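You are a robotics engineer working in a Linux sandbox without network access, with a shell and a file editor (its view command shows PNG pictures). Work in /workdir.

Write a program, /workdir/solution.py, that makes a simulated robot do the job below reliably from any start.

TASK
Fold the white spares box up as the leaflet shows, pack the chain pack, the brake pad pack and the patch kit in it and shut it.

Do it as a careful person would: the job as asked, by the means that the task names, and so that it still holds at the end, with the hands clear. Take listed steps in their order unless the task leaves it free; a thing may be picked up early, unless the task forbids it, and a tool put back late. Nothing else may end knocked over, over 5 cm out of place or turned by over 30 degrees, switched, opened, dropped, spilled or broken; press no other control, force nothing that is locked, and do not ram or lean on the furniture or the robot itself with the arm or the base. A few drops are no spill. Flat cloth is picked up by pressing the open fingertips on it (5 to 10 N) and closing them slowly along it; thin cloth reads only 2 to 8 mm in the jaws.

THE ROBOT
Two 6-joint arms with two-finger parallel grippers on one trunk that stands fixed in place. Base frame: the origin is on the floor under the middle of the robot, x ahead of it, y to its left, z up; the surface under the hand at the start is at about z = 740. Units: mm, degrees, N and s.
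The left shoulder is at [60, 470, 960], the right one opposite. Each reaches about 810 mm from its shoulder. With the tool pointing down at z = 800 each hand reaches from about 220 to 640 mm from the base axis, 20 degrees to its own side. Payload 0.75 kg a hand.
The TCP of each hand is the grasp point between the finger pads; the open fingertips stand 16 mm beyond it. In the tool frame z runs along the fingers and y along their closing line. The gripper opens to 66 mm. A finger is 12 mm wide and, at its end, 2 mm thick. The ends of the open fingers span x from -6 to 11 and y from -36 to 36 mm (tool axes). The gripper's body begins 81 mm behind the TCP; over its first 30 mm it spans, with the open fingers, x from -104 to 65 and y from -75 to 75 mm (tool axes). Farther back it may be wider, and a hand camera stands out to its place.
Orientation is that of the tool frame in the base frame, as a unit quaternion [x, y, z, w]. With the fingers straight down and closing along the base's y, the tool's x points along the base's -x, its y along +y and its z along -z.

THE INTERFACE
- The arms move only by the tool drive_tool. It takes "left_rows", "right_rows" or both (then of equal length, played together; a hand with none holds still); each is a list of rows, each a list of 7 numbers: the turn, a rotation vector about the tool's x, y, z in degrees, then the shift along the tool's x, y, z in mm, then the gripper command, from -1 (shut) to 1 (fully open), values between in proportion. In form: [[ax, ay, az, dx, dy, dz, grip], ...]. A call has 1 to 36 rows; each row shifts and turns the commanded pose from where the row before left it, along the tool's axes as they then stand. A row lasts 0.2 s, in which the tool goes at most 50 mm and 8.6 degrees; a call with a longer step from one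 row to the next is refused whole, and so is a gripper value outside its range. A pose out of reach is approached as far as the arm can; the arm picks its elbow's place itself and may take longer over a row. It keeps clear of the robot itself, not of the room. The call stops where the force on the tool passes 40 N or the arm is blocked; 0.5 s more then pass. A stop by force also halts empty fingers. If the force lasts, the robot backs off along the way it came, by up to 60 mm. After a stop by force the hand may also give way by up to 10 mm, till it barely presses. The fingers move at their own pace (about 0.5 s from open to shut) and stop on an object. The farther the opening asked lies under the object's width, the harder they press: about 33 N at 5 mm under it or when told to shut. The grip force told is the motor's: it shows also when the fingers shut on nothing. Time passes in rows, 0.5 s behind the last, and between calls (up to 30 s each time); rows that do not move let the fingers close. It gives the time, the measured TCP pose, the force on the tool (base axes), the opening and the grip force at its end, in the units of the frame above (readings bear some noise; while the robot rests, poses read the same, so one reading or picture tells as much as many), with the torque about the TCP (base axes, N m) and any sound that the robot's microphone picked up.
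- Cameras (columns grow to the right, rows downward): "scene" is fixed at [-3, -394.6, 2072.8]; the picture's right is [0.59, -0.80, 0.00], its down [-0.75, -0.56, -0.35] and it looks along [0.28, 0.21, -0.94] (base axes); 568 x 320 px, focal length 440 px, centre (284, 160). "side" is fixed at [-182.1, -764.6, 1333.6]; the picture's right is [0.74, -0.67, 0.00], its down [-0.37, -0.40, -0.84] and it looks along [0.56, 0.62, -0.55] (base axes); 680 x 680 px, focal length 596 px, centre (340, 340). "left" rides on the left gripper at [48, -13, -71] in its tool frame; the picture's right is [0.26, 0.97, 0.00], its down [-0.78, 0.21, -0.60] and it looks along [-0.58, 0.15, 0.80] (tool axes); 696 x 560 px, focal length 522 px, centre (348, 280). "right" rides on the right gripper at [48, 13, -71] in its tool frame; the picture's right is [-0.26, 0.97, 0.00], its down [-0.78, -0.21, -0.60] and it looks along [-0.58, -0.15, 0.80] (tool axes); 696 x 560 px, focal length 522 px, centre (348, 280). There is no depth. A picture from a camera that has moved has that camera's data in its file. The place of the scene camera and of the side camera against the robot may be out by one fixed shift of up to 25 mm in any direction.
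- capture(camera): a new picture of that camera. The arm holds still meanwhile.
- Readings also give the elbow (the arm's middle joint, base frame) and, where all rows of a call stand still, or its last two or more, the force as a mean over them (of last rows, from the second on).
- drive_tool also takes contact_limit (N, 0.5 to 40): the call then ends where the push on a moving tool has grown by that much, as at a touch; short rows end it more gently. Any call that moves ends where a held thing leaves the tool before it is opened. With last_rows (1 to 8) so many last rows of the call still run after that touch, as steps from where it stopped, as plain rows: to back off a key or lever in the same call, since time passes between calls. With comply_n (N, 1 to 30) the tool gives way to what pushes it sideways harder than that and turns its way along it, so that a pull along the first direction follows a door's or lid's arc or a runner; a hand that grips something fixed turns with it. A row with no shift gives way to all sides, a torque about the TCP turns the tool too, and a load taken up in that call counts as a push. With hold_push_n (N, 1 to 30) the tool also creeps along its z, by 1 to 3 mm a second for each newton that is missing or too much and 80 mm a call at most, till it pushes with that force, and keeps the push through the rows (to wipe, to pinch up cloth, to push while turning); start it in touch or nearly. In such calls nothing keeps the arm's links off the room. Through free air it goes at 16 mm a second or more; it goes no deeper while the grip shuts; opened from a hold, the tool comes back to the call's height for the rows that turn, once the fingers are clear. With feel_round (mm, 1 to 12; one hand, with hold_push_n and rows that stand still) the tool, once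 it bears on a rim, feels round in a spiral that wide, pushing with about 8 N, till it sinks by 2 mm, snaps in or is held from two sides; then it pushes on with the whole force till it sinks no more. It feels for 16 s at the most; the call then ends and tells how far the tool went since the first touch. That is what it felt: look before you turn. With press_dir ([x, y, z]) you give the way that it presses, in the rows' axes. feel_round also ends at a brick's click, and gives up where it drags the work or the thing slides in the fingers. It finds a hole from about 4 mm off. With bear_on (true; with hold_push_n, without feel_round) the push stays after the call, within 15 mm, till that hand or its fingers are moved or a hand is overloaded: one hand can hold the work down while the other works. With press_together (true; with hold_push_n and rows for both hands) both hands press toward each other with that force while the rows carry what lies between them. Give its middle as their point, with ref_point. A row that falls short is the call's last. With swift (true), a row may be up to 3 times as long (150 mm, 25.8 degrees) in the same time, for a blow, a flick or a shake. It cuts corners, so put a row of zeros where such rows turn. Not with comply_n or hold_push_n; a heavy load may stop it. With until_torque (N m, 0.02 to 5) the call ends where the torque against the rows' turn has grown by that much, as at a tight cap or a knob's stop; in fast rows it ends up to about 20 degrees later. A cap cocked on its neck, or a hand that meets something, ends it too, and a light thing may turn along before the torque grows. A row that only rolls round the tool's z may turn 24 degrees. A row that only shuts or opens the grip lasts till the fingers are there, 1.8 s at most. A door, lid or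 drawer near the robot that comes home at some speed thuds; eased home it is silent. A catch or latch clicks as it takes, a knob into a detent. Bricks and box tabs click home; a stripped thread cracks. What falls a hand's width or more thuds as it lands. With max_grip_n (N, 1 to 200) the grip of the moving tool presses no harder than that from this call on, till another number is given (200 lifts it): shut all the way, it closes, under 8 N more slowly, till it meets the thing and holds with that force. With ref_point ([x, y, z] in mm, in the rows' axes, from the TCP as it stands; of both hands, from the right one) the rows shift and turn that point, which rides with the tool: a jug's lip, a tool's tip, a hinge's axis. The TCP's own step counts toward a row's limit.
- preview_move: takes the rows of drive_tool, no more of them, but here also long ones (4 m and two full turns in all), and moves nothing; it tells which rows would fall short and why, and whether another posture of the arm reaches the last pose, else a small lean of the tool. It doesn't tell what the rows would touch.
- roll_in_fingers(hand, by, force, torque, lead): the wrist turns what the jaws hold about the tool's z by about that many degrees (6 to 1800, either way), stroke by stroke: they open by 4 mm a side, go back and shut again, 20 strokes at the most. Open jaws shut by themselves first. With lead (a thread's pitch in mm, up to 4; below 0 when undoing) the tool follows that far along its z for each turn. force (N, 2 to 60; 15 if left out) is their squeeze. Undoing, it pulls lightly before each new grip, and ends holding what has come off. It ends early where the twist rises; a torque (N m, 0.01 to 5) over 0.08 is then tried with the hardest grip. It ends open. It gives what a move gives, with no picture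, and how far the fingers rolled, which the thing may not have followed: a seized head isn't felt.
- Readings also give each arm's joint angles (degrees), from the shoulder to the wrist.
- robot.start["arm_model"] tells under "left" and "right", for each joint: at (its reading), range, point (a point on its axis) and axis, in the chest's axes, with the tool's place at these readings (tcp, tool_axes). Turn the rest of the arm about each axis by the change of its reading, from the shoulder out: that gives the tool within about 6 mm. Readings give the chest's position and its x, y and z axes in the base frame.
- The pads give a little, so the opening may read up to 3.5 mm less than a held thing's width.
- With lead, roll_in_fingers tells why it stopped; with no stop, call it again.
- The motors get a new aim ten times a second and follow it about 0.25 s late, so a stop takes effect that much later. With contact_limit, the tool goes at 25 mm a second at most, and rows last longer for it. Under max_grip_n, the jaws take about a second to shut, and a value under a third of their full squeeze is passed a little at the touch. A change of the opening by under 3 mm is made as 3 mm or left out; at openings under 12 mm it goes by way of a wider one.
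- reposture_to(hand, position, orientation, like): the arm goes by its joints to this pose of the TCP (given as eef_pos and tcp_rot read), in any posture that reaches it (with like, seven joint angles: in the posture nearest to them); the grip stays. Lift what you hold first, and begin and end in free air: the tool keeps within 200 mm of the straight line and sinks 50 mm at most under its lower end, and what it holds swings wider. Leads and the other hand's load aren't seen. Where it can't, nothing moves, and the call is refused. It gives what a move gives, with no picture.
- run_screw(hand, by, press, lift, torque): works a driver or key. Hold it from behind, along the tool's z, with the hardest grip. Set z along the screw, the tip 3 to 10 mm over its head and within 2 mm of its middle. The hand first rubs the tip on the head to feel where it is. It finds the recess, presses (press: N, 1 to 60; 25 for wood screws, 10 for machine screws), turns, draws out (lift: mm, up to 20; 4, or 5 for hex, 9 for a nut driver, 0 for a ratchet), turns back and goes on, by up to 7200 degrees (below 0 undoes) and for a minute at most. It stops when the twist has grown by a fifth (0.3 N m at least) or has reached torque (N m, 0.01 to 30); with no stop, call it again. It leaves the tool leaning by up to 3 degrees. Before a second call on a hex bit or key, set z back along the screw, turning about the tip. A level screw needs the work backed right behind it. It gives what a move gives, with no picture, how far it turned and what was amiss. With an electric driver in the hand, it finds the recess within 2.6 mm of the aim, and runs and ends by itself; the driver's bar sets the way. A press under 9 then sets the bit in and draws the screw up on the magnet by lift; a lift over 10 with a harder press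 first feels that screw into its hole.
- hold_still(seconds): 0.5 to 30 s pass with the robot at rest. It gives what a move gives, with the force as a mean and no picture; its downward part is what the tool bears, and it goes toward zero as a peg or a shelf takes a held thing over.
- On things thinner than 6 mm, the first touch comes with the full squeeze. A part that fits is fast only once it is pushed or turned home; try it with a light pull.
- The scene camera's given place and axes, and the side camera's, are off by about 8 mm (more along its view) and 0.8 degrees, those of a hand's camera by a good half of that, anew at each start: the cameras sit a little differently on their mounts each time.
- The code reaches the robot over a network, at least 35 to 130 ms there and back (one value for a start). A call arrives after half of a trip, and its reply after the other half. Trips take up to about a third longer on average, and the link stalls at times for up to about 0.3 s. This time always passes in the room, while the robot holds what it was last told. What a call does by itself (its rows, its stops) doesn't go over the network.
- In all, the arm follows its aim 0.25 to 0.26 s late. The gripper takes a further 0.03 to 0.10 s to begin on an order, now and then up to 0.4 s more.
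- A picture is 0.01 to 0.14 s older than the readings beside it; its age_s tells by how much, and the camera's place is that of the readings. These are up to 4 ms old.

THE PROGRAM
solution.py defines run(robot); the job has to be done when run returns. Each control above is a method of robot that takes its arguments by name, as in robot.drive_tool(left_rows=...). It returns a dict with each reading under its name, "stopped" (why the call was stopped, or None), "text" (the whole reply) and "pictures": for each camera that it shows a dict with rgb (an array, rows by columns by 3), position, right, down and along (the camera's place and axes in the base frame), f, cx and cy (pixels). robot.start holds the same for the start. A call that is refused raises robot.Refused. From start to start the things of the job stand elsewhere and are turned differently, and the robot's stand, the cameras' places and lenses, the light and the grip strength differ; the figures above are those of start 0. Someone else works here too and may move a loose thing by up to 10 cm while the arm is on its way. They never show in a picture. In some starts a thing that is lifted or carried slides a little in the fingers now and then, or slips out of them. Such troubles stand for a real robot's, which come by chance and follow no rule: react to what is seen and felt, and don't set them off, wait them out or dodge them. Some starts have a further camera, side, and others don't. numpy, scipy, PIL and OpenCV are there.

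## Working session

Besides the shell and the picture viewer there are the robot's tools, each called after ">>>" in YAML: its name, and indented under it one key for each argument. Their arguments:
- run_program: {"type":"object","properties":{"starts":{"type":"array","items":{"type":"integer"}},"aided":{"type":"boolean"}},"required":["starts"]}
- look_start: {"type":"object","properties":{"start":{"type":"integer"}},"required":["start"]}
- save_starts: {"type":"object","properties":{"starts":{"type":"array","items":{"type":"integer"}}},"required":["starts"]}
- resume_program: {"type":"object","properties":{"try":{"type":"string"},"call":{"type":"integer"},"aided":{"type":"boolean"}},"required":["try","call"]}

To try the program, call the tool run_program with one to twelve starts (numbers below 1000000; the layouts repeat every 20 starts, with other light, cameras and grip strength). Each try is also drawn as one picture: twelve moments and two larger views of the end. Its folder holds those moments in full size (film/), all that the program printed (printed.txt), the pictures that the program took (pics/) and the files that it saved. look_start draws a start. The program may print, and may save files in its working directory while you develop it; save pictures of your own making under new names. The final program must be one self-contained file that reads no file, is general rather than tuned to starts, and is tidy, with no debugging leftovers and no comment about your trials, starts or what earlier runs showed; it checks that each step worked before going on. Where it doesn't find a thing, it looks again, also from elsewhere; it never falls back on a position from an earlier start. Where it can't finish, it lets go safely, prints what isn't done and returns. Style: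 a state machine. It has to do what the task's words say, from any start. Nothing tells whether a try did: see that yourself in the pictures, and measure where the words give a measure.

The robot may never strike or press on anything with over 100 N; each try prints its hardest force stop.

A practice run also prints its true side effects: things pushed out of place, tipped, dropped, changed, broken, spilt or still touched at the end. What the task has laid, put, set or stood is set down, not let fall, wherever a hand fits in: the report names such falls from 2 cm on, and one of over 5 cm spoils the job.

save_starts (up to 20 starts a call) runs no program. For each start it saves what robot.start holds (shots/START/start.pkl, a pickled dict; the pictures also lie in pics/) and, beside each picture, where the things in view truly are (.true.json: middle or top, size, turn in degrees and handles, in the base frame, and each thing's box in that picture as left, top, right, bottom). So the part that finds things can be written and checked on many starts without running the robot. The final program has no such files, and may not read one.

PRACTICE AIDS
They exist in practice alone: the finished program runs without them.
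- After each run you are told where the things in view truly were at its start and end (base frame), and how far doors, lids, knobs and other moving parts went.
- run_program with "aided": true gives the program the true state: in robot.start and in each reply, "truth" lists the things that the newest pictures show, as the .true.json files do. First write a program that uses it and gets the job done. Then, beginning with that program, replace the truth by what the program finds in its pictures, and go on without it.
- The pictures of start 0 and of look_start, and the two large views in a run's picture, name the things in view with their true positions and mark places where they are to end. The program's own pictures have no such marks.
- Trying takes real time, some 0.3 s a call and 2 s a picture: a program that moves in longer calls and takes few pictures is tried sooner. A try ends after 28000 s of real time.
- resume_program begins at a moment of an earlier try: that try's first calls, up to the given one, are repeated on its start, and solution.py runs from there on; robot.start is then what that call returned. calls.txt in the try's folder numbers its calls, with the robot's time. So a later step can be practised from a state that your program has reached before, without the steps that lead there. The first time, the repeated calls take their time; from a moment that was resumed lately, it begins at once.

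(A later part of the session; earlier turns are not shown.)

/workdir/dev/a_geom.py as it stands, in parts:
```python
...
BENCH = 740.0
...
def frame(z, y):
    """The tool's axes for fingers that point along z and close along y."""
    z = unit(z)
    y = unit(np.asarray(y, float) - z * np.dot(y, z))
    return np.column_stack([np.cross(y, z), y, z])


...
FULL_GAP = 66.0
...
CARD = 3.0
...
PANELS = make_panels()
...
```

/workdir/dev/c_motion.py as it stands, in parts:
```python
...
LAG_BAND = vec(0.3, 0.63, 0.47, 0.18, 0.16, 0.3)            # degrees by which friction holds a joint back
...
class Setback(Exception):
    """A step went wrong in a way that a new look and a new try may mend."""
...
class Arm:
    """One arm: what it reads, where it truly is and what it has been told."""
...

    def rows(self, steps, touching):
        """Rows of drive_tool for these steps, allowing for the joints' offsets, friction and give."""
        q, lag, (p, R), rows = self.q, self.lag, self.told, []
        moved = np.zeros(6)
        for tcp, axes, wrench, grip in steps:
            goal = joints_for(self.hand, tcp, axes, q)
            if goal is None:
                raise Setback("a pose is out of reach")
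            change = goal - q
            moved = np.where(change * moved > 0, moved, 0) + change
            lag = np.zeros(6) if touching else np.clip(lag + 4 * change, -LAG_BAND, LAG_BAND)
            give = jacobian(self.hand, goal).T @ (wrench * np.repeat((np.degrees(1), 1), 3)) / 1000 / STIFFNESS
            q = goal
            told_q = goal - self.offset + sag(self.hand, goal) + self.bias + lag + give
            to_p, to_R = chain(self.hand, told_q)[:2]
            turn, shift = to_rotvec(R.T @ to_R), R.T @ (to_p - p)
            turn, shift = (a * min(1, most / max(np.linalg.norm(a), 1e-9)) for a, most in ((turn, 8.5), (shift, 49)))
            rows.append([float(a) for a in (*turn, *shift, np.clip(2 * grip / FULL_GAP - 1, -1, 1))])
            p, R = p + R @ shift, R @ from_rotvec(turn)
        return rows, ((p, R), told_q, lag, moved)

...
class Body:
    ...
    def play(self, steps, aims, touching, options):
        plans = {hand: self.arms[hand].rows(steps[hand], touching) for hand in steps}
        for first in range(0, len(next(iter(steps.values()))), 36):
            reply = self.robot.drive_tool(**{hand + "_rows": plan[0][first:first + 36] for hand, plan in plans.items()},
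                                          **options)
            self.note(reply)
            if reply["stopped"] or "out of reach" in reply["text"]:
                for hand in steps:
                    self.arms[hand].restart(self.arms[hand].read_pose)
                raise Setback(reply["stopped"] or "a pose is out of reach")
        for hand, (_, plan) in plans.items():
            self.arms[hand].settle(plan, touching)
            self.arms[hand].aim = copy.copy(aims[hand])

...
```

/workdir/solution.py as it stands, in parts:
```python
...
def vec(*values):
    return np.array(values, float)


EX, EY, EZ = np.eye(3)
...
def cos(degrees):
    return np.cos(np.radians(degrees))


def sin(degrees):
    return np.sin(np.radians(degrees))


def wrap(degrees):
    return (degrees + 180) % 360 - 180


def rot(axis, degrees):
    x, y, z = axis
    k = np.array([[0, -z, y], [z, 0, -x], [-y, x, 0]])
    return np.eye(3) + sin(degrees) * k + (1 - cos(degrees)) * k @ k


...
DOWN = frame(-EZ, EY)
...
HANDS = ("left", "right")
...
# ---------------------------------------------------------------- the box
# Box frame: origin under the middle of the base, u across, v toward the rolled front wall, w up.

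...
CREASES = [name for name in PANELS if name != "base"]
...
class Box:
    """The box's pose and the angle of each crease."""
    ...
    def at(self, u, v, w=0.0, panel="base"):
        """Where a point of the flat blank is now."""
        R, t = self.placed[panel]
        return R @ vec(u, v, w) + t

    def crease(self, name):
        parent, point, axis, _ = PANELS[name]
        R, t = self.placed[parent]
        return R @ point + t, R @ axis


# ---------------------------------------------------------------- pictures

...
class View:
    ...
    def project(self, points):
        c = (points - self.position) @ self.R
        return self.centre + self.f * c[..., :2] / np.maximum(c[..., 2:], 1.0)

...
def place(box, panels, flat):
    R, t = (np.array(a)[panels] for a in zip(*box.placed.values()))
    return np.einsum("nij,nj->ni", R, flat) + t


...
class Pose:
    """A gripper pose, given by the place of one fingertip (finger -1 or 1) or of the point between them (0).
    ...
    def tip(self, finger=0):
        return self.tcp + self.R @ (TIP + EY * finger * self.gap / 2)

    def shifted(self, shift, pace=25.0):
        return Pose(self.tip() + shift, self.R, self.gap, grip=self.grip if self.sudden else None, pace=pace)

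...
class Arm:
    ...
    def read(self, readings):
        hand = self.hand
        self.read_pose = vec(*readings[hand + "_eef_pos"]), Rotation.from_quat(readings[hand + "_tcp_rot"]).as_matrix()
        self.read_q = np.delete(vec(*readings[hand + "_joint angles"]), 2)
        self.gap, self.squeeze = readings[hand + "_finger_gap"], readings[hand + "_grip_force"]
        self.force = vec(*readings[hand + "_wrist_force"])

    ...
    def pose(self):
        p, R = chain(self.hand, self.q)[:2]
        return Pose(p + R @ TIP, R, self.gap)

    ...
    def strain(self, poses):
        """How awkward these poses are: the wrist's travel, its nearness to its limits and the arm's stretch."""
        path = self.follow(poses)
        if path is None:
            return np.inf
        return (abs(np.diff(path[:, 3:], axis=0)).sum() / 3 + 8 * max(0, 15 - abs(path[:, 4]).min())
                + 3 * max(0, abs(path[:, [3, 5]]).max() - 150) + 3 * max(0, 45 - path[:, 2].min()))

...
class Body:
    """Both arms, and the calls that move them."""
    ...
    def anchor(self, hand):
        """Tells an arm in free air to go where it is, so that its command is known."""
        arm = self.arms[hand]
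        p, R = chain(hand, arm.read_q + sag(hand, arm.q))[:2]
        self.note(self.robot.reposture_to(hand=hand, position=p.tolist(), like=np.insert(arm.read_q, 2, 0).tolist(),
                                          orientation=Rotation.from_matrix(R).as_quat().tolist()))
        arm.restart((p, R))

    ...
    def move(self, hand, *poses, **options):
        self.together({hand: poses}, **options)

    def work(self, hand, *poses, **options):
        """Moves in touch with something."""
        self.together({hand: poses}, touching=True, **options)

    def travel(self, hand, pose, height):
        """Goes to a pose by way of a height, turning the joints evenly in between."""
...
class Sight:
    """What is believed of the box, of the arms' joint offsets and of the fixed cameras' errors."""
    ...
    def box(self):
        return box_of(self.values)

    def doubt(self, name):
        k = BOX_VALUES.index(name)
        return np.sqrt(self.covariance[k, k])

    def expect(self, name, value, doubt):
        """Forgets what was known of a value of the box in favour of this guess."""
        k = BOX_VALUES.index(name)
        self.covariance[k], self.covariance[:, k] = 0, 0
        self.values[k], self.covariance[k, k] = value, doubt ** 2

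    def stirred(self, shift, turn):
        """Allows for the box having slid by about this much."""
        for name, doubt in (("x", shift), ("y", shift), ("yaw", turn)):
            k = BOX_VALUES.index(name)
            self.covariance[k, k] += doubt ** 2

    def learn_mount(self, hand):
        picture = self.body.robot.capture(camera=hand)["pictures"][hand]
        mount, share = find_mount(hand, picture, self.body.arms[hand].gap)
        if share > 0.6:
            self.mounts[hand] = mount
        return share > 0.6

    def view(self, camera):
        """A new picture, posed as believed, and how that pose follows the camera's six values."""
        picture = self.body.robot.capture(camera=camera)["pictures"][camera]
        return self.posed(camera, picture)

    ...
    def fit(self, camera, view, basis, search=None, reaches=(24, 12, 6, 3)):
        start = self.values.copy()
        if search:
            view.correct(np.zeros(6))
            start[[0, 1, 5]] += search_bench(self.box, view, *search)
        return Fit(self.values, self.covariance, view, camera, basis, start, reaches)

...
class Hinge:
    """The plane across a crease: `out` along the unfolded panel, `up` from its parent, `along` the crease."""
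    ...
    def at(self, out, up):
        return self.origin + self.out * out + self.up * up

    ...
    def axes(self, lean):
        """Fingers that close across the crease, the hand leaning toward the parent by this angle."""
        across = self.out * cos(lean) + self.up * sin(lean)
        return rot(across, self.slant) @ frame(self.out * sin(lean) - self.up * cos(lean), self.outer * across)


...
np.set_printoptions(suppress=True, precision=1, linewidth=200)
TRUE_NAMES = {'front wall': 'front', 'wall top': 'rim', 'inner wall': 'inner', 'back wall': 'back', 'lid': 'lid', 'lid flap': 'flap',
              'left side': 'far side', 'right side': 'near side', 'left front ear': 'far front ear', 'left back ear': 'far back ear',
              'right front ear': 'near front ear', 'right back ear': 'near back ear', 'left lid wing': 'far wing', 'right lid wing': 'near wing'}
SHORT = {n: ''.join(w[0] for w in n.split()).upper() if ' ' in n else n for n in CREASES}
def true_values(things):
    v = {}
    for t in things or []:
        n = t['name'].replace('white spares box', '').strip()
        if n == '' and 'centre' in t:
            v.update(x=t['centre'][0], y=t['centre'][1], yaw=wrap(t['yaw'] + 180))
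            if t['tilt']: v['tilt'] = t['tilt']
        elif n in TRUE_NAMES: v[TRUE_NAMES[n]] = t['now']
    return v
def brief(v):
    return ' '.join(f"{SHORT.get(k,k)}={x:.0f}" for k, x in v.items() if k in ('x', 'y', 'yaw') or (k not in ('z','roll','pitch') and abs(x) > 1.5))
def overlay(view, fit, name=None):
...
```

```bash
cd /workdir/dev; cat > dbg.py <<'E'


# ---- development helpers
import base64, json, pickle, time, zlib
from PIL import Image
np.set_printoptions(suppress=True, precision=1, linewidth=200)
TRUE_NAMES = {'front wall': 'front', 'wall top': 'rim', 'inner wall': 'inner', 'back wall': 'back', 'lid': 'lid', 'lid flap': 'flap',
              'left side': 'far side', 'right side': 'near side', 'left front ear': 'far front ear', 'left back ear': 'far back ear',
              'right front ear': 'near front ear', 'right back ear': 'near back ear', 'left lid wing': 'far wing', 'right lid wing': 'near wing'}
SHORT = {n: ''.join(w[0] for w in n.split()).upper() if ' ' in n else n for n in CREASES}
def true_values(things):
    v = {}; piv = {}
    for t in things or []:
        n = t['name'].replace('white spares box', '').strip()
        if n == '' and 'centre' in t:
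            v.update(x=t['centre'][0], y=t['centre'][1], yaw=wrap(t['yaw'] + 180), tilt=t['tilt'])
        elif n in TRUE_NAMES: v[TRUE_NAMES[n]] = t['now']; piv[TRUE_NAMES[n]] = np.array(t['pivot'])
    if 'x' in v and not v['tilt']:
        b = Box(**{k: x for k, x in v.items() if k != 'tilt'})
        P = [(b.crease(n)[0][:2], p[:2], b.crease(n)[1][:2]) for n, p in piv.items() if n in ('front', 'back', 'far side', 'near side') or
             (abs(v.get('back', 9)) + abs(v.get('lid', 9)) < 1 and n in ('lid', 'flap', 'far wing', 'near wing'))]
        A = [[1, 0, 0], [0, 1, 0], [0, 0, 1]]; y = [0, 0, 0]
        for m, p, a in P:
            d = m - b.origin[:2]
            for nrm in [vec(-a[1], a[0])] + ([a] if abs((p - m) @ a) < 3 else []):
                A.append([*nrm, np.radians(nrm @ (-d[1], d[0]))]); y.append((p - m) @ nrm)
        s = np.linalg.lstsq(np.array(A), np.array(y), rcond=None)[0]
        v['x'] += s[0]; v['y'] += s[1]; v['yaw'] += s[2]
    return v
def brief(v):
    return ' '.join(f"{SHORT.get(k,k)}={x:.0f}" for k, x in v.items() if k in ('x', 'y', 'yaw') or (k not in ('z','roll','pitch') and abs(x) > 1.5))
def overlay(view, fit, name=None):
    im = np.ascontiguousarray((view.rgb * np.where(view.hidden > 0, .7, 1)[..., None]).astype(np.uint8))
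    e, hit = fit.edges, fit.hit
    for i, q in enumerate(view.project(place(fit.box, e.panel, e.flat))):
        c = ((255, 0, 0) if e.polarity[i] else (255, 0, 255)) if not hit[i] else (0, 200, 0) if e.polarity[i] else (0, 120, 255)
        cv2.circle(im, (int(q[0]), int(q[1])), 2 if view.rgb.shape[0] > 400 else 0, c, -1)
    if name: Image.fromarray(im).save(name)
    return im


class Spy:
    """Wraps the robot: keeps the newest truth and counts calls."""
    def __init__(s, robot):
        s.r = robot; s.start = robot.start; s.Refused = robot.Refused; s.T = {}; s.last = robot.start; s.things = {}; s.n = 0; s.pic = None
        s.see(robot.start)
    def see(s, reply):
        s.fresh = true_values(reply.get('truth')); s.T.update(s.fresh)
        for t in reply.get('truth') or []: s.things[t['name']] = t
        return reply
    def capture(s, camera): s.n += 1; r = s.see(s.r.capture(camera=camera)); s.pic = r['pictures'][camera]; return r
    def drive_tool(s, **k): s.n += 1; s.last = s.see(s.r.drive_tool(**k)); return s.last
    def hold_still(s, **k): s.n += 1; s.last = s.see(s.r.hold_still(**k)); return s.last
    def reposture_to(s, **k): s.n += 1; s.last = s.see(s.r.reposture_to(**k)); return s.last
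    def __getattr__(s, n): return getattr(s.r, n)

def state_of(job):
    S = job.sight
    return dict(n=job.body.robot.n, T=dict(job.body.robot.T), sight={k: copy.deepcopy(v) for k, v in S.__dict__.items() if k not in ('body', 'look')},
                job={k: copy.deepcopy(v) for k, v in job.__dict__.items() if isinstance(v, (dict, list, set, int, float, str, tuple, np.ndarray)) and k not in ('arms',)},
                arms={h: {k: (dict(v.__dict__) if k == 'aim' else copy.deepcopy(v)) for k, v in a.__dict__.items()} for h, a in job.body.arms.items()})
def load_state(job, st):
    job.body.robot.n = st['n']; job.body.robot.T = {**st['T'], **job.body.robot.T}; job.sight.__dict__.update(st['sight']); job.__dict__.update(st['job'])
    for h, a in job.body.arms.items():
        for k, v in st['arms'][h].items():
            if k == 'aim': a.aim.__dict__.update(v)
            else: setattr(a, k, v)
def checkpoint(job, name):
    pickle.dump(state_of(job), open(f'ck_{name}.pkl', 'wb')); print(f'== {name} @{job.body.robot.n} t={job.body.robot.last["time_s"]:.0f}', brief(job.body.robot.T))
def restore(job):
    if 'CKPT' in globals(): load_state(job, pickle.loads(zlib.decompress(base64.b64decode(CKPT)))); return True
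def take_truth(job):
    for k, x in job.body.robot.T.items():
        if k != 'tilt' and abs(job.sight.box[k] - x) > (1.5 if k in 'xy' else 0.6 if k == 'yaw' else 1.0) or (k != 'tilt' and job.sight.doubt(k) > 1.5):
            job.sight.expect(k, x, 0.3 if k == 'yaw' else 0.7)
def watch(job, fix=True):
    """Logs each look; with the truth at hand, reports the look's errors and (fix) mends them."""
    S, r, look = job.sight, job.body.robot, job.sight.look
    def spy_look(camera, *a, **k):
        st = state_of(job); fit = look(camera, *a, **k)
        pic = {k: (cv2.imencode('.png', v)[1] if k == 'rgb' else v) for k, v in r.pic.items()}
        pickle.dump(dict(state=st, camera=camera, args=(a, k), pic=pic, T=dict(r.T), ok=bool(fit)), open(f'look_{r.n:03d}.pkl', 'wb'))
        err = {k: S.box[k] - x for k, x in r.T.items() if k != 'tilt' and abs(S.box[k] - x) > max(2 if k in 'xy' else 1 if k == 'yaw' else 4, 3 * S.doubt(k))}
        if not fit or err: log(f'<{r.n}{camera[0]}', 'NOFIT' if not fit else ' '.join(f'{SHORT.get(k,k)}{x:+.0f}' for k, x in err.items()), '>')
        if fix and r.T and job.body.robot.n > 4: take_truth(job); return fit or True
        return fit
    S.look = spy_look
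LOG = []
def log(*a): LOG.append(' '.join(str(x) for x in a))
def flush(*a): print(*a, *LOG); LOG.clear()
E
cat > build.sh <<'E'
#!/bin/bash
# build.sh extra.py [checkpoint.pkl]
cd /workdir/dev; cat [a-h]_*.py dbg.py $1 > ../solution.py
if [ -n "$2" ]; then python3 - $2 <<'P' >> ../solution.py
import sys,base64,zlib,pickle
d=open('/workdir/runs/'+sys.argv[1],'rb').read(); print('CKPT =',base64.b64encode(zlib.compress(d))); print('resume at call',pickle.loads(d)['n'],file=sys.stderr)
P
fi
python3 -m py_compile ../solution.py
E
ls [a-h]_*.py
cat > y1.py <<'E'
REACH = {"far side": 53.5, "near side": 53.5, "far wing": 45.2, "near wing": 45.2, "flap": 46.0, "inner": 52.1}
class Job:
    def __init__(s, robot):
        s.body = Body(robot); s.sight = Sight(s.body); s.arms = s.body.arms
def survey(job):
    S, body = job.sight, job.body
    S.look('scene',(200,180,12),(6,3,2)); [S.learn_mount(h) for h in HANDS]; S.look('right',(56,9,8),(32,16,8,4,3))
    [body.anchor(h) for h in HANDS]
    body.move('left',Pose(vec(330,230,960),DOWN,66))
    for u,v,spin in ((20,60,90),(20,-120,-80),(-40,0,0)):
        body.travel('right',Pose(S.box.at(u,v,170),rot(EZ,spin)@DOWN,66),900)
        S.look('right',(24,4,6))
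def gap_for(L, a, rest, lean):
    d0 = L * sin(rest) + 1.5
    px, py = -a - d0 * sin(lean), 1.5 + d0 * cos(lean) - 3
    return -(px * cos(lean) + py * sin(lean)) + np.sqrt(L * L - (py * cos(lean) - px * sin(lean)) ** 2) - 0.1 * d0
def stroke(job, name, along, press=24, squeeze=11, roll0=-2.8, top=44):
    S, body, r = job.sight, job.body, job.body.robot; arm = body.arms['right']
    L = REACH[name]; a = min(9, (66 - L) / 2)
    def P(h,lean,gap=66,**k): return Pose(H.at(-a,1.5+h),H.axes(lean),gap,H.inner,**k)
    opts=[]
    for flip in (1,-1):
        for slant in (0,10,-10):
            H=Hinge(S.box,name,along,flip,slant); opts.append((arm.strain([P(50,roll0),P(0,roll0),P(0,top,40)])+4*abs(slant),flip,slant))
    c,flip,slant=min(opts); H=Hinge(S.box,name,along,flip,slant); log(f'[{c:.0f},{flip},{slant}]')
    if c==np.inf: return False
    rest = S.box[name]
    body.travel('right',P(65,roll0),850); S.look('right'); H=Hinge(S.box,name,along,flip,slant); rest = S.box[name]
    body.move('right',P(25,roll0,pace=14),P(8,roll0,pace=8))
    def where(f): d=arm.pose().tip(f)-H.origin; return f'{d@H.out:.0f},{d[2]+1.5:.1f}'
    def st(): log(f"{r.T[name]:.0f}/g{arm.gap:.0f}")
    push = -EZ * press
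    body.work('right',P(0,roll0,pace=4),P(0,roll0,push=push)); log(f'A{where(H.inner)} B{where(H.outer)}')
    for k in range(5):
        closing = rest > 32
        g = 3 if closing else gap_for(L, a, rest, roll0)
        body.work('right',*[P(0,roll0,66+(g-66)*t,push=push,grip=max(0,66+(g-66)*t-6)) for t in ((.2,.4,.6,.8,1,1,1) if closing else (1,1))],P(0,roll0,g,push=push,grip=0),max_grip_n=squeeze)
        log(f'| rest {rest:.0f} sq A{where(H.inner)} B{where(H.outer)} g?{g:.0f}'); st()
        if arm.gap < 15: break
        body.work('right',*[P(0,l,gap_for(L,a,rest,l),push=push,grip=0) for l in np.linspace(roll0,top,9)[1:]]); st()
        if arm.gap < 15: break
        body.work('right',P(0,top,arm.gap,push=push,grip=66),P(0,top-6,66,push=push),P(0,roll0,66,push=push)); rest = r.T[name]
    if arm.gap < 15:
        body.work('right',Pose(H.at(0,3),H.axes(10),3,push=-EZ*6,grip=0),Pose(H.at(0,3),H.axes(47),3,push=-EZ*6,grip=0),max_grip_n=200); log('lean'); st()
        body.work('right',Pose(H.at(0,3),H.axes(-12),3,grip=0),*[Pose(H.at(0,3),H.axes(-12),3,grip=22)]*2)
        body.move('right',Pose(H.at(14,70),H.axes(-12),22))
    else:
        body.move('right',P(70,0))
    S.stirred(5,1); S.expect(name,r.T[name],3); take_truth(job)
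    return True
def run(robot):
    job=Job(Spy(robot)); watch(job); r=job.body.robot; body=job.body
    if not restore(job): survey(job); checkpoint(job,'survey')
    for name,along in (('far side',20),('far wing',15),('flap',0),('inner',0),('near side',0)):
        try: stroke(job,name,along)
        except Setback as e: log(str(e)[:90]); body.move('right',body.arms['right'].pose().shifted(EZ*60)); body.anchor('right')
        flush(name,'->',r.T[name])
    checkpoint(job,'end')
E
./build.sh y1.py
```

```text
a_geom.py
b_vision.py
c_motion.py
d_sight.py
e_hinge.py
```

>>> run_program:
  starts: [0,3]
  aided: true

```text
start 0: the program ran to its end; ended at 181 s after 70 calls; force stops 2, the hardest at 50 N; side effects: none; picture: runs/026_start0/film.png
truly, at the start (base frame, mm): white spares box middle [374.0, -262.0, 741.0], turned -176.0 degrees; chain pack middle [496.0, 101.0, 759.0], turned -104.0 degrees; white spares box inside top [374.0, -264.0, 743.0], turned -176.0 degrees; brake pad pack middle [411.0, 125.0, 758.0], turned -108.0 degrees; patch kit middle [329.0, 148.0, 758.0], turned -111.0 degrees; spares board middle [411.0, 125.0, 744.0], turned -106.0 degrees; white spares box front wall middle [367.0, -154.0, 741.0], turned to -0.0 degrees (shut 90.0, open 0.0); white spares box left side middle [497.0, -254.0, 741.0], turned to 0.0 degrees (shut 90.0, open 0.0); white spares box back wall middle [381.0, -370.0, 741.0], turned to -0.0 degrees (shut 90.0, open 0.0); white spares box right side middle [251.0, -271.0, 741.0], turned to 0.0 degrees (shut 90.0, open 0.0); white spares box wall top middle [365.0, -124.0, 741.0], turned to -0.0 degrees (shut 90.0, open 0.0); white spares box inner wall middle [363.0, -95.0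, 741.0], turned to -0.0 degrees (shut 90.0, open 0.0); white spares box left front ear middle [489.0, -146.0, 741.0], turned to -0.0 degrees (shut 90.0, open 0.0); white spares box left back ear middle [504.0, -361.0, 741.0], turned to 0.0 degrees (shut 90.0, open 0.0); white spares box right front ear middle [244.0, -163.0, 741.0], turned to -0.0 degrees (shut 90.0, open 0.0); white spares box right back ear middle [259.0, -378.0, 741.0], turned to 0.0 degrees (shut 90.0, open 0.0)
truly, at the end (base frame, mm): white spares box middle [360.0, -265.0, 742.0], turned -175.0 degrees; chain pack middle [496.0, 101.0, 759.0], turned -104.0 degrees; white spares box inside top [360.0, -266.0, 743.0], turned -175.0 degrees; brake pad pack middle [411.0, 125.0, 758.0], turned -108.0 degrees; patch kit middle [329.0, 148.0, 758.0], turned -111.0 degrees; white spares box inner wall middle [347.0, -115.0, 766.0], turned to 68.2 degrees (shut 90.0, open 0.0); white spares box wall top middle [348.0, -127.0, 742.0], turned to 1.3 degrees (shut 90.0, open 0.0); white spares box front wall middle [351.0, -157.0, 742.0], turned to 0.2 degrees (shut 90.0, open 0.0); white spares box left front ear middle [462.0, -148.0, 763.0], turned to -0.0 degrees (shut 90.0, open 0.0); white spares box right front ear middle [228.0, -167.0, 742.0], turned to 0.3 degrees (shut 90.0, open 0.0); white spares box left side middle [471.0, -255.0, 763.0], turned to 54.5 degrees (shut 90.0, open 0.0); white spares box right side middle [237.0, -275.0, 742.0], turned to 0.1 degrees (shut 90.0, open 0.0); spares board middle [411.0, 125.0, 744.0], turned -106.0 degrees; white spares box back wall middle [369.0, -372.0, 742.0], turned to -0.0 degrees (shut 90.0, open 0.0); white spares box left back ear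 middle [480.0, -362.0, 763.0], turned to -0.0 degrees (shut 90.0, open 0.0); white spares box right back ear middle [246.0, -382.0, 742.0], turned to 0.0 degrees (shut 90.0, open 0.0)
truly, parts that move: white spares box front wall turns from 90 (shut) to 0 (open) degrees: -0 at the start, -0.1 to 0.4 on the way, 0.2 at the end; white spares box left side turns from 90 (shut) to 0 (open) degrees: 0 at the start, 0 to 108.6 on the way, 54.5 at the end; white spares box back wall turns from 90 (shut) to 0 (open) degrees: -0 at the start, -0 to -0 on the way, -0 at the end; white spares box right side turns from 90 (shut) to 0 (open) degrees: 0 at the start, 0 to 0.1 on the way, 0.1 at the end; white spares box wall top turns from 90 (shut) to 0 (open) degrees: -0 at the start, -0 to 8.7 on the way, 1.3 at the end; white spares box inner wall turns from 90 (shut) to 0 (open) degrees: -0 at the start, -0 to 127.4 on the way, 68.2 at the end; white spares box left front ear turns from 90 (shut) to 0 (open) degrees: -0 at the start, -0 to -0 on the way, -0 at the end; white spares box left back ear turns from 90 (shut) to 0 (open) degrees: 0 at the start, 0 to 0 on the way, -0 at the end
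== survey @13 t=24 x=374 y=-262 yaw=4
far side -> 54.7 [109,-1,0] A-4,2.5 B62,-0.3 | rest -0 sq A-3,2.5 B54,-0.1 g?60 0/g57 6/g31 | rest 6 sq A-5,2.6 B52,-0.1 g?59 6/g57 51/g49 | rest 21 sq A-5,2.4 B41,-0.3 g?54 20/g46 68/g44 | rest 32 sq A-19,2.7 B15,1.0 g?3 45/g34 109/g17 | rest 55 sq A-18,3.1 B12,1.5 g?3 55/g30 stopped in row 5 (right hand): the force on the tool passed its limit at 41 N (the reading
far wing -> 2.0 [145,1,10] <36r NOFIT > A-8,3.8 B56,1.0 | rest 0 sq A-6,3.1 B47,1.0 g?54 0/g53 2/g0 lean 2/g0
flap -> 1.4 [63,-1,0] A-8,3.0 B58,0.3 | rest -0 sq A-7,2.8 B46,0.1 g?55 0/g53 1/g21 stopped in row 2 (right hand): the force on the tool passed its limit at 50 N (the reading
inner -> 68.2 [73,1,0] <54r NOFIT > A-7,2.7 B59,-0.5 | rest -0 sq A-7,2.5 B48,-0.1 g?59 1/g55 40/g52 | rest 15 sq A-7,2.5 B44,-0.1 g?56 15/g52 59/g48 | rest 25 sq A-7,2.8 B41,0.5 g?52 25/g48 77/g41 | rest 36 sq A-14,2.7 B13,1.4 g?3 55/g27 125/g2 lean 127/g2
near side -> 0.1 [inf,-1,-10]
== end @70 t=181 x=360 y=-265 yaw=5 FS=54 inner=68 FW=2

start 3: the program ran to its end; ended at 186 s after 73 calls; force stops 2, the hardest at 52 N; side effects: none; picture: runs/026_start3/film.png
truly, at the start (base frame, mm): white spares box middle [412.0, -222.0, 741.0], turned 174.0 degrees; chain pack middle [454.0, 134.0, 759.0], turned -82.0 degrees; white spares box inside top [411.0, -224.0, 743.0], turned 174.0 degrees; brake pad pack middle [366.0, 124.0, 758.0], turned -86.0 degrees; patch kit middle [282.0, 115.0, 758.0], turned -89.0 degrees; spares board middle [366.0, 124.0, 744.0], turned -84.0 degrees; white spares box inner wall middle [430.0, -55.0, 741.0], turned to -0.0 degrees (shut 90.0, open 0.0); white spares box wall top middle [426.0, -85.0, 741.0], turned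 to -0.0 degrees (shut 90.0, open 0.0); white spares box right front ear middle [301.0, -102.0, 741.0], turned to -0.0 degrees (shut 90.0, open 0.0); white spares box front wall middle [423.0, -114.0, 741.0], turned to -0.0 degrees (shut 90.0, open 0.0); white spares box right side middle [289.0, -209.0, 741.0], turned to 0.0 degrees (shut 90.0, open 0.0); white spares box back wall middle [400.0, -330.0, 741.0], turned to -0.0 degrees (shut 90.0, open 0.0); white spares box right back ear middle [278.0, -316.0, 741.0], turned to 0.0 degrees (shut 90.0, open 0.0); white spares box left side middle [534.0, -235.0, 741.0], turned to 0.0 degrees (shut 90.0, open 0.0); white spares box left front ear middle [545.0, -128.0, 741.0], turned to -0.0 degrees (shut 90.0, open 0.0); white spares box left back ear middle [522.0, -342.0, 741.0], turned to 0.0 degrees (shut 90.0, open 0.0)
truly, at the end (base frame, mm): white spares box middle [420.0, -233.0, 742.0], turned 174.0 degrees; chain pack middle [454.0, 134.0, 759.0], turned -82.0 degrees; white spares box inside top [420.0, -235.0, 743.0], turned 174.0 degrees; brake pad pack middle [366.0, 124.0, 758.0], turned -86.0 degrees; patch kit middle [282.0, 115.0, 758.0], turned -89.0 degrees; white spares box right side middle [307.0, -221.0, 762.0], turned to 50.8 degrees (shut 90.0, open 0.0); white spares box right back ear middle [296.0, -328.0, 762.0], turned to 0.2 degrees (shut 90.0, open 0.0); white spares box right front ear middle [319.0, -114.0, 763.0], turned to -0.1 degrees (shut 90.0, open 0.0); white spares box back wall middle [408.0, -341.0, 742.0], turned to 0.2 degrees (shut 90.0, open 0.0); white spares box front wall middle [432.0, -125.0, 742.0], turned to -0.7 degrees (shut 90.0, open 0.0); white spares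 box inner wall middle [436.0, -83.0, 766.0], turned to 66.7 degrees (shut 90.0, open 0.0); white spares box wall top middle [435.0, -96.0, 742.0], turned to 2.2 degrees (shut 90.0, open 0.0); white spares box right lid wing middle [285.0, -434.0, 742.0], turned to 0.3 degrees (shut 90.0, open 0.0); white spares box left side middle [542.0, -246.0, 746.0], turned to 9.9 degrees (shut 90.0, open 0.0); white spares box lid middle [397.0, -443.0, 741.0], turned to -0.0 degrees (shut 90.0, open 0.0); spares board middle [366.0, 124.0, 744.0], turned -84.0 degrees
truly, parts that move: white spares box inner wall turns from 90 (shut) to 0 (open) degrees: -0 at the start, -0 to 125.6 on the way, 66.7 at the end; white spares box wall top turns from 90 (shut) to 0 (open) degrees: -0 at the start, -0 to 12.7 on the way, 2.2 at the end; white spares box right front ear turns from 90 (shut) to 0 (open) degrees: -0 at the start, -0.1 to -0 on the way, -0.1 at the end; white spares box front wall turns from 90 (shut) to 0 (open) degrees: -0 at the start, -0.7 to 0.7 on the way, -0.7 at the end; white spares box right side turns from 90 (shut) to 0 (open) degrees: 0 at the start, 0 to 102.8 on the way, 50.8 at the end; white spares box back wall turns from 90 (shut) to 0 (open) degrees: -0 at the start, -0 to 0.2 on the way, 0.2 at the end; white spares box right back ear turns from 90 (shut) to 0 (open) degrees: 0 at the start, 0 to 0.2 on the way, 0.2 at the end; white spares box left side turns from 90 (shut) to 0 (open) degrees: 0 at the start, 0 to 10 on the way, 9.9 at the end
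== survey @13 t=22 x=412 y=-222 yaw=-6
far side -> 10.0 [82,-1,0] A-5,2.2 B60,-0.5 | rest -0 sq A-3,2.2 B54,-0.4 g?60 0/g57 10/g0 lean 10/g0
far wing -> 6.3 [141,-1,-10] A-8,3.7 B57,0.9 | rest -0 sq A-5,3.3 B47,1.3 g?54 0/g52 6/g11 lean 6/g0
flap -> 22.0 [54,-1,0] A-7,2.1 B59,-0.7 | rest 0 sq A-3,1.6 B49,-0.7 g?55 0/g52 50/g45 stopped in row 2 (right hand): the force on the tool passed its limit at 43 N (the reading
inner -> 67.3 [69,1,0] <42r y+3 flap-22 > A-5,3.5 B61,1.0 | rest -0 sq A-1,3.2 B55,1.4 g?59 0/g57 36/g53 | rest 12 sq A-2,2.9 B51,0.8 g?57 12/g53 53/g50 | rest 22 sq A-3,2.9 B45,1.0 g?53 22/g49 67/g44 | rest 31 sq A-3,2.8 B27,0.9 g?49 50/g30 123/g2 lean 126/g2
near side -> 50.8 [42,1,0] <60r NOFIT > A-4,2.7 B61,-0.0 | rest -0 sq A-4,2.8 B55,0.4 g?60 0/g59 51/g54 | rest 20 sq A-1,2.5 B51,0.5 g?54 20/g52 71/g47 | rest 32 sq A-12,2.3 B25,1.1 g?3 46/g37 103/g22 stopped in row 2 (right hand): the force on the tool passed its limit at 52 N (the reading
== end @73 t=186 x=420 y=-233 yaw=-6 inner=67 rim=2 NS=51 FS=10 FW=6 flap=22
```

```bash
cd /workdir/dev; cat > replay.py <<'E'
"""replay.py out.png run/look_NNN.pkl ... : refits logged looks offline and draws them"""
import sys,glob,types
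src=''.join(open(f).read() for f in sorted(glob.glob('/workdir/dev/[a-h]_*.py'))+['/workdir/dev/dbg.py']); exec(compile(src,'sol','exec'))
def load(path):
    d=pickle.load(open(path if path.startswith('/') else '/workdir/runs/'+path,'rb')); st=d['state']
    pic=dict(d['pic']); pic['rgb']=cv2.imdecode(pic['rgb'],1)
    robot=types.SimpleNamespace(T={},capture=lambda camera:{'pictures':{camera:pic}})
    body=types.SimpleNamespace(robot=robot,arms={})
    for h in HANDS:
        a=Arm.__new__(Arm); a.aim=Pose.__new__(Pose); body.arms[h]=a
    S=Sight.__new__(Sight); S.body=body
    job=types.SimpleNamespace(body=body,sight=S); load_state(job,st)
    return S,d
def errors(box,T): return ' '.join(f'{SHORT.get(k,k)}{box[k]-x:+.1f}' for k,x in T.items() if k!='tilt' and abs(box[k]-x)>(0.9 if k in('x','y') else .4 if k=='yaw' else 1.5))
if __name__=='__main__':
    ims=[]
    for p in sys.argv[2:]:
        S,d=load(p); keep=[]; F=S.fit
        def fit(camera,view,*a,**k):
            f=F(camera,view,*a,**k); keep.append((view,f)); return f
        S.fit=fit; before=errors(S.box,d['T']); ok=S.look(d['camera'],*d['args'][0],**d['args'][1]); view,f=keep[-1]
        if ok: view,f=[k for k in keep if k[1] is ok][0]
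        print(p,'ok' if ok else 'NO',f.count,round(f.share,2),round(f.surprise),'| before',before,'| after',errors(f.box,d['T']))
        ims.append(cv2.resize(overlay(view,f),(696,560)) if view.rgb.shape[0]>400 else cv2.resize(overlay(view,f),(696,560),interpolation=cv2.INTER_NEAREST))
    while len(ims)%2: ims.append(ims[0]*0)
    Image.fromarray(np.vstack([np.hstack(ims[i:i+2]) for i in range(0,len(ims),2)])).save(sys.argv[1])
E
python3 replay.py ../tmp/a.png 026_start0/look_036.pkl 026_start0/look_054.pkl 026_start3/look_060.pkl 026_start3/look_042.pkl
```

```text
026_start0/look_036.pkl NO 15 0.33 1 | before x+17.2 y+3.3 yaw+0.6 FS-54.7 | after x+17.2 y+3.3 yaw+0.6 FS-54.7
026_start0/look_054.pkl NO 22 0.39 1 | before x+1.7 y+3.0 yaw+0.4 | after x+1.9 y+3.3
026_start3/look_060.pkl NO 41 0.61 1 | before  | after 
026_start3/look_042.pkl ok 71 1.0 4 | before y+3.2 flap-22.0 | after x+0.9 y+3.0 flap-22.0
```

View /workdir/tmp/a.png

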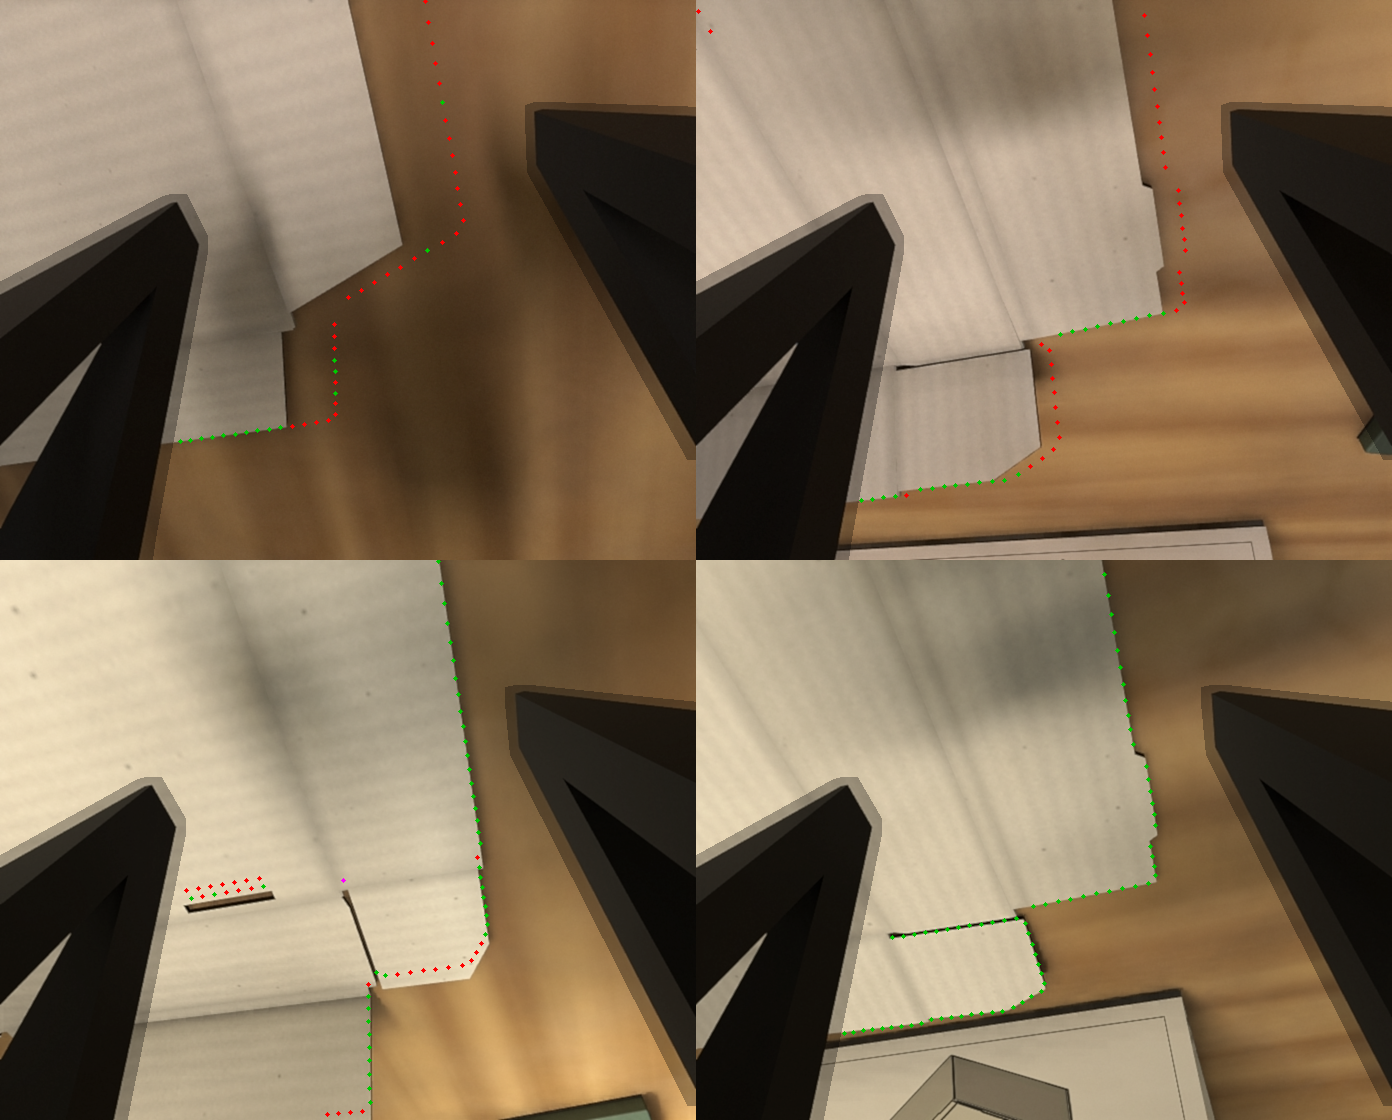

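```bash
cd /workdir/dev; python3 - <<'E'
import re
s=open('c_motion.py').read()
s=s.replace("lag = np.zeros(6) if touching else np.clip(lag + 4 * change, -LAG_BAND, LAG_BAND)","lag = np.clip(lag + 4 * change, -LAG_BAND, LAG_BAND)")
s=s.replace("def rows(self, steps, touching):","def rows(self, steps):").replace("rows(steps[hand], touching)","rows(steps[hand])")
open('c_motion.py','w').write(s)
s=open('dbg.py').read()
a=s.index("def take_truth"); b=s.index("LOG = []")
s=s[:a]+'''def take_truth(job):
    S = job.sight
    for k, x in job.body.robot.T.items():
        if k in ('x', 'y', 'yaw'):
            if abs(S.box[k] - x) > (4 if k != 'yaw' else 1.5) or S.doubt(k) > 3: S.expect(k, x, 3 if k != 'yaw' else 1)
        elif k != 'tilt' and (abs(S.box[k] - x) > 1 or S.doubt(k) > 2): S.expect(k, x, 1.5)
def watch(job, fix=True):
    """Logs each look; with the truth at hand, (fix) starts it from the truth, and reports its errors."""
    S, r, look = job.sight, job.body.robot, job.sight.look
    def spy_look(camera, *a, **k):
        st = state_of(job); capture = r.capture; shot = capture(camera=camera); r.capture = lambda camera: shot
        if fix and r.n > 4: take_truth(job)
        try: fit = look(camera, *a, **k)
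        finally: del r.capture
        pic = {k: (cv2.imencode('.png', v)[1] if k == 'rgb' else v) for k, v in r.pic.items()}
        pickle.dump(dict(state=st, camera=camera, args=(a, k), pic=pic, T=dict(r.T), ok=bool(fit)), open(f'look_{r.n:03d}.pkl', 'wb'))
        err = {k: S.box[k] - x for k, x in r.T.items() if k != 'tilt' and abs(S.box[k] - x) > max(4 if k in 'xy' else 1.2 if k == 'yaw' else 4, 3 * S.doubt(k))}
        if not fit or err: log(f'<{r.n}{camera[0]}', 'NOFIT' if not fit else ' '.join(f'{SHORT.get(k,k)}{x:+.0f}' for k, x in err.items()), '>')
        return fit or (fix and bool(r.T))
    S.look = spy_look
'''+s[b:]
open('dbg.py','w').write(s)
E
cat > e_hinge.py <<'E'


# ---------------------------------------------------------------- working a crease

LENGTH = {"far side": 53.5, "near side": 53.5, "far wing": 45.2, "near wing": 45.2, "flap": 46.0, "inner": 52.1}
GRASP_AT = {"far side": (0, 30, -30), "near side": (0, 30, -30), "far wing": (17,), "near wing": (-17,),
            "flap": (0, 30, -30), "inner": (0,)}
LEVEL = -2.8                    # the lean at which one open fingertip stands on card and the other on the bench


def sprung_back(peak):
    return max(0.0, 0.577 * (peak - 14.8))


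class Hinge:
    """The plane across a crease: `out` along the unfolded panel, `up` from its parent, `along` the crease."""

    def __init__(self, box, name, along=0.0, flip=1, slant=0.0):
        point, self.axis = box.crease(name)
        self.up = box.placed[PANELS[name][0]][0][:, 2]
        self.out = np.cross(self.up, self.axis)
        self.origin = point + self.axis * along
        self.outer, self.inner, self.slant = flip, -flip, slant

    def at(self, out, up):
        return self.origin + self.out * out + self.up * up

    def polar(self, radius, angle):
        return self.at(radius * cos(angle), radius * sin(angle))

    def axes(self, lean):
        """Fingers that close across the crease, the hand leaning toward the parent by this angle."""
        across = self.out * cos(lean) + self.up * sin(lean)
        return rot(across, self.slant) @ frame(self.out * sin(lean) - self.up * cos(lean), self.outer * across)

    def thumb(self, inset, lean, gap, height=0.0, press=0.0, pull=0.0, **options):
        """The inner fingertip on the parent panel, this far from the crease."""
        return Pose(self.at(-inset, CARD / 2 + height), self.axes(lean), gap, self.inner,
                    -self.up * press - self.out * pull, **options)


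def gap_on_edge(length, inset, angle, lean):
    """The opening at which the outer finger keeps the hold that it took on the edge of a panel at this angle."""
    depth = length * sin(angle)
    across = depth + inset * sin(lean)
    return inset * cos(lean) + np.sqrt(max(0.0, length ** 2 - across ** 2)) - 0.1 * depth


def fold_over_path(length, angle, goal):
    """The thumb's inset, and the leans and openings that take the outer fingertip round the crease toward the goal."""
    inset = min(length + 5, FULL_GAP - 4.5 - length * (cos(angle) - 0.1 * sin(angle)))
    first, last = FULL_GAP - inset, np.clip(0.55 * inset, 17, 26)
    path, peak = [], angle
    for turn in np.linspace(0, goal, 17)[1:]:
        radius = first + (last - first) * min(1, turn / 90)
        tip = vec(inset + radius * cos(turn) + CARD / 2 * sin(turn), radius * sin(turn) - CARD / 2 * (1 + cos(turn)))
        lean, gap = np.degrees(np.arctan2(tip[1], tip[0])), min(FULL_GAP, np.linalg.norm(tip))
        edge = vec(inset + length * cos(turn), length * sin(turn))
        if lean > 48 or gap < 14 or edge @ (cos(lean) - 0.1 * sin(lean), sin(lean) + 0.1 * cos(lean)) < 2:
            break
        path.append((lean, gap))
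        peak = turn
    return inset, path, peak
E
cat > y1.py <<'E'
class Job:
    def __init__(s, robot):
        s.body = Body(robot); s.sight = Sight(s.body); s.arms = s.body.arms
    def survey(job):
        S, body = job.sight, job.body
        S.look('scene',(200,180,12),(6,3,2)); [S.learn_mount(h) for h in HANDS]; S.look('right',(56,9,8),(32,16,8,4,3))
        [body.anchor(h) for h in HANDS]
        body.move('left',Pose(vec(330,230,960),DOWN,66))
        for u,v,spin in ((20,60,90),(20,-120,-80),(-40,0,0)):
            body.travel('right',Pose(S.box.at(u,v,170),rot(EZ,spin)@DOWN,66),900)
            S.look('right',(24,4,6))

    def over_crease(self, name, poses):
        """Brings the right hand over the easiest place for these poses on a crease, looks, and returns its hinge."""
        arm = self.arms["right"]
        ways = [(along, flip, slant) for along in GRASP_AT[name] for flip in (1, -1) for slant in (0, 10, -10)]
        costs = [arm.strain(poses(Hinge(self.sight.box, name, *way))) + 4 * abs(way[2]) + abs(way[0]) / 3 for way in ways]
        if min(costs) == np.inf:
            raise Setback(f"the {name} is out of reach")
        way = ways[int(np.argmin(costs))]; log(f'[{min(costs):.0f}',*way,']')
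        self.body.travel("right", poses(Hinge(self.sight.box, name, *way))[0].shifted(100 * EZ), BENCH + 110)
        self.sight.look("right")
        return Hinge(self.sight.box, name, *way)

    def where(self,H,name):
        arm=self.arms['right']; d=[arm.pose().tip(f)-H.origin for f in (H.inner,H.outer)]
        log(f"{self.body.robot.T[name]:.0f}/g{arm.gap:.0f}/A{d[0]@H.out:.0f}/F{arm.force[2]:.0f}")

    def thumb_up(self, name):
        arm, work, length = self.arms["right"], self.body.work, LENGTH[name]
        inset, top, press, pull = min(9, (FULL_GAP - length) / 2), 44, 20, PULL
        hinge = self.over_crease(name, lambda h: [h.thumb(inset, LEVEL, FULL_GAP), h.thumb(inset, top, 40)])
        angle = self.sight.box[name]
        self.sight.stirred(8, 2)
        self.body.move("right", *(hinge.thumb(inset, LEVEL, FULL_GAP, h, pace=pace) for h, pace in ((25, 20), (8, 8))))
        work("right", hinge.thumb(inset, LEVEL, FULL_GAP, pace=4), hinge.thumb(inset, LEVEL, FULL_GAP, press=press))
        for _ in range(3):
            gap = gap_on_edge(length, inset, angle, LEVEL)
            work("right", *[hinge.thumb(inset, LEVEL, gap, 0, press, pull, grip=0)] * 3, max_grip_n=SQ); log('|'); self.where(hinge,name)
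            leans = np.linspace(LEVEL, top, 9)[1:]
            gaps = [arm.gap - gap + gap_on_edge(length, inset, angle, lean) for lean in leans]
            work("right", *(hinge.thumb(inset, lean, g, 0, press, pull, grip=0) for lean, g in zip(leans, gaps))); self.where(hinge,name)
            held = arm.gap > gaps[-1] - 8
            work("right", hinge.thumb(inset, top, arm.gap, press=6, grip=0), hinge.thumb(inset, top - 12, min(FULL_GAP, arm.gap + 14), press=8),
                 hinge.thumb(inset, 10, FULL_GAP, press=10), hinge.thumb(inset, LEVEL, FULL_GAP, press=press if held else 0), max_grip_n=200)
            angle = self.body.robot.T[name]
            if not held or angle > 45:
                break
        self.body.move("right", hinge.thumb(inset, LEVEL, FULL_GAP, 70))
        self.sight.expect(name, angle, 5)

    def fold_over(self, name, goal):
        def poses(hinge):
            inset, path, _ = fold_over_path(LENGTH[name], self.sight.box[name], goal)
            return [hinge.thumb(inset, lean, gap, press=16) for lean, gap in [(0, FULL_GAP)] + path]
        hinge = self.over_crease(name, poses)
        inset, path, peak = fold_over_path(LENGTH[name], self.sight.box[name], goal); log(f'a{inset:.0f} pk{peak:.0f}')
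        self.sight.stirred(8, 2)
        self.body.move("right", *(hinge.thumb(inset, 0, FULL_GAP, h, pace=pace) for h, pace in ((60, 20), (8, 12))))
        self.body.work("right", hinge.thumb(inset, 0, FULL_GAP, pace=4), *poses(hinge), poses(hinge)[-1], max_grip_n=200); self.where(hinge,name)
        back = [hinge.thumb(inset, lean, gap, press=8) for lean, gap in path[-2::-2] + [(0, FULL_GAP)]]
        self.body.work("right", *back)
        self.body.move("right", hinge.thumb(inset, 0, FULL_GAP, 70))
        self.sight.expect(name, sprung_back(peak), 5)
PULL,SQ=7,13
def attempt(job,f,name,*a):
    r=job.body.robot; body=job.body
    try: f(name,*a)
    except Setback as e: log(str(e)[:90]); body.move('right',body.arms['right'].pose().shifted(EZ*60)); body.anchor('right'); job.sight.stirred(10,2)
    job.sight.expect(name,r.T[name],5)
    flush(name,'->',r.T[name])
def run(robot):
    job=Job(Spy(robot)); watch(job); r=job.body.robot; body=job.body
    if not restore(job): job.survey(); checkpoint(job,'survey')
    for name,goal in (('far side',158),('far wing',178),('flap',178),('inner',0),('near side',158)):
        attempt(job,job.thumb_up,name)
        for k in range(2):
            if goal and 40<r.T[name]<sprung_back(goal)-5: attempt(job,job.fold_over,name,goal)
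    checkpoint(job,'end')
E
./build.sh y1.py
```

```text
(no output)
```

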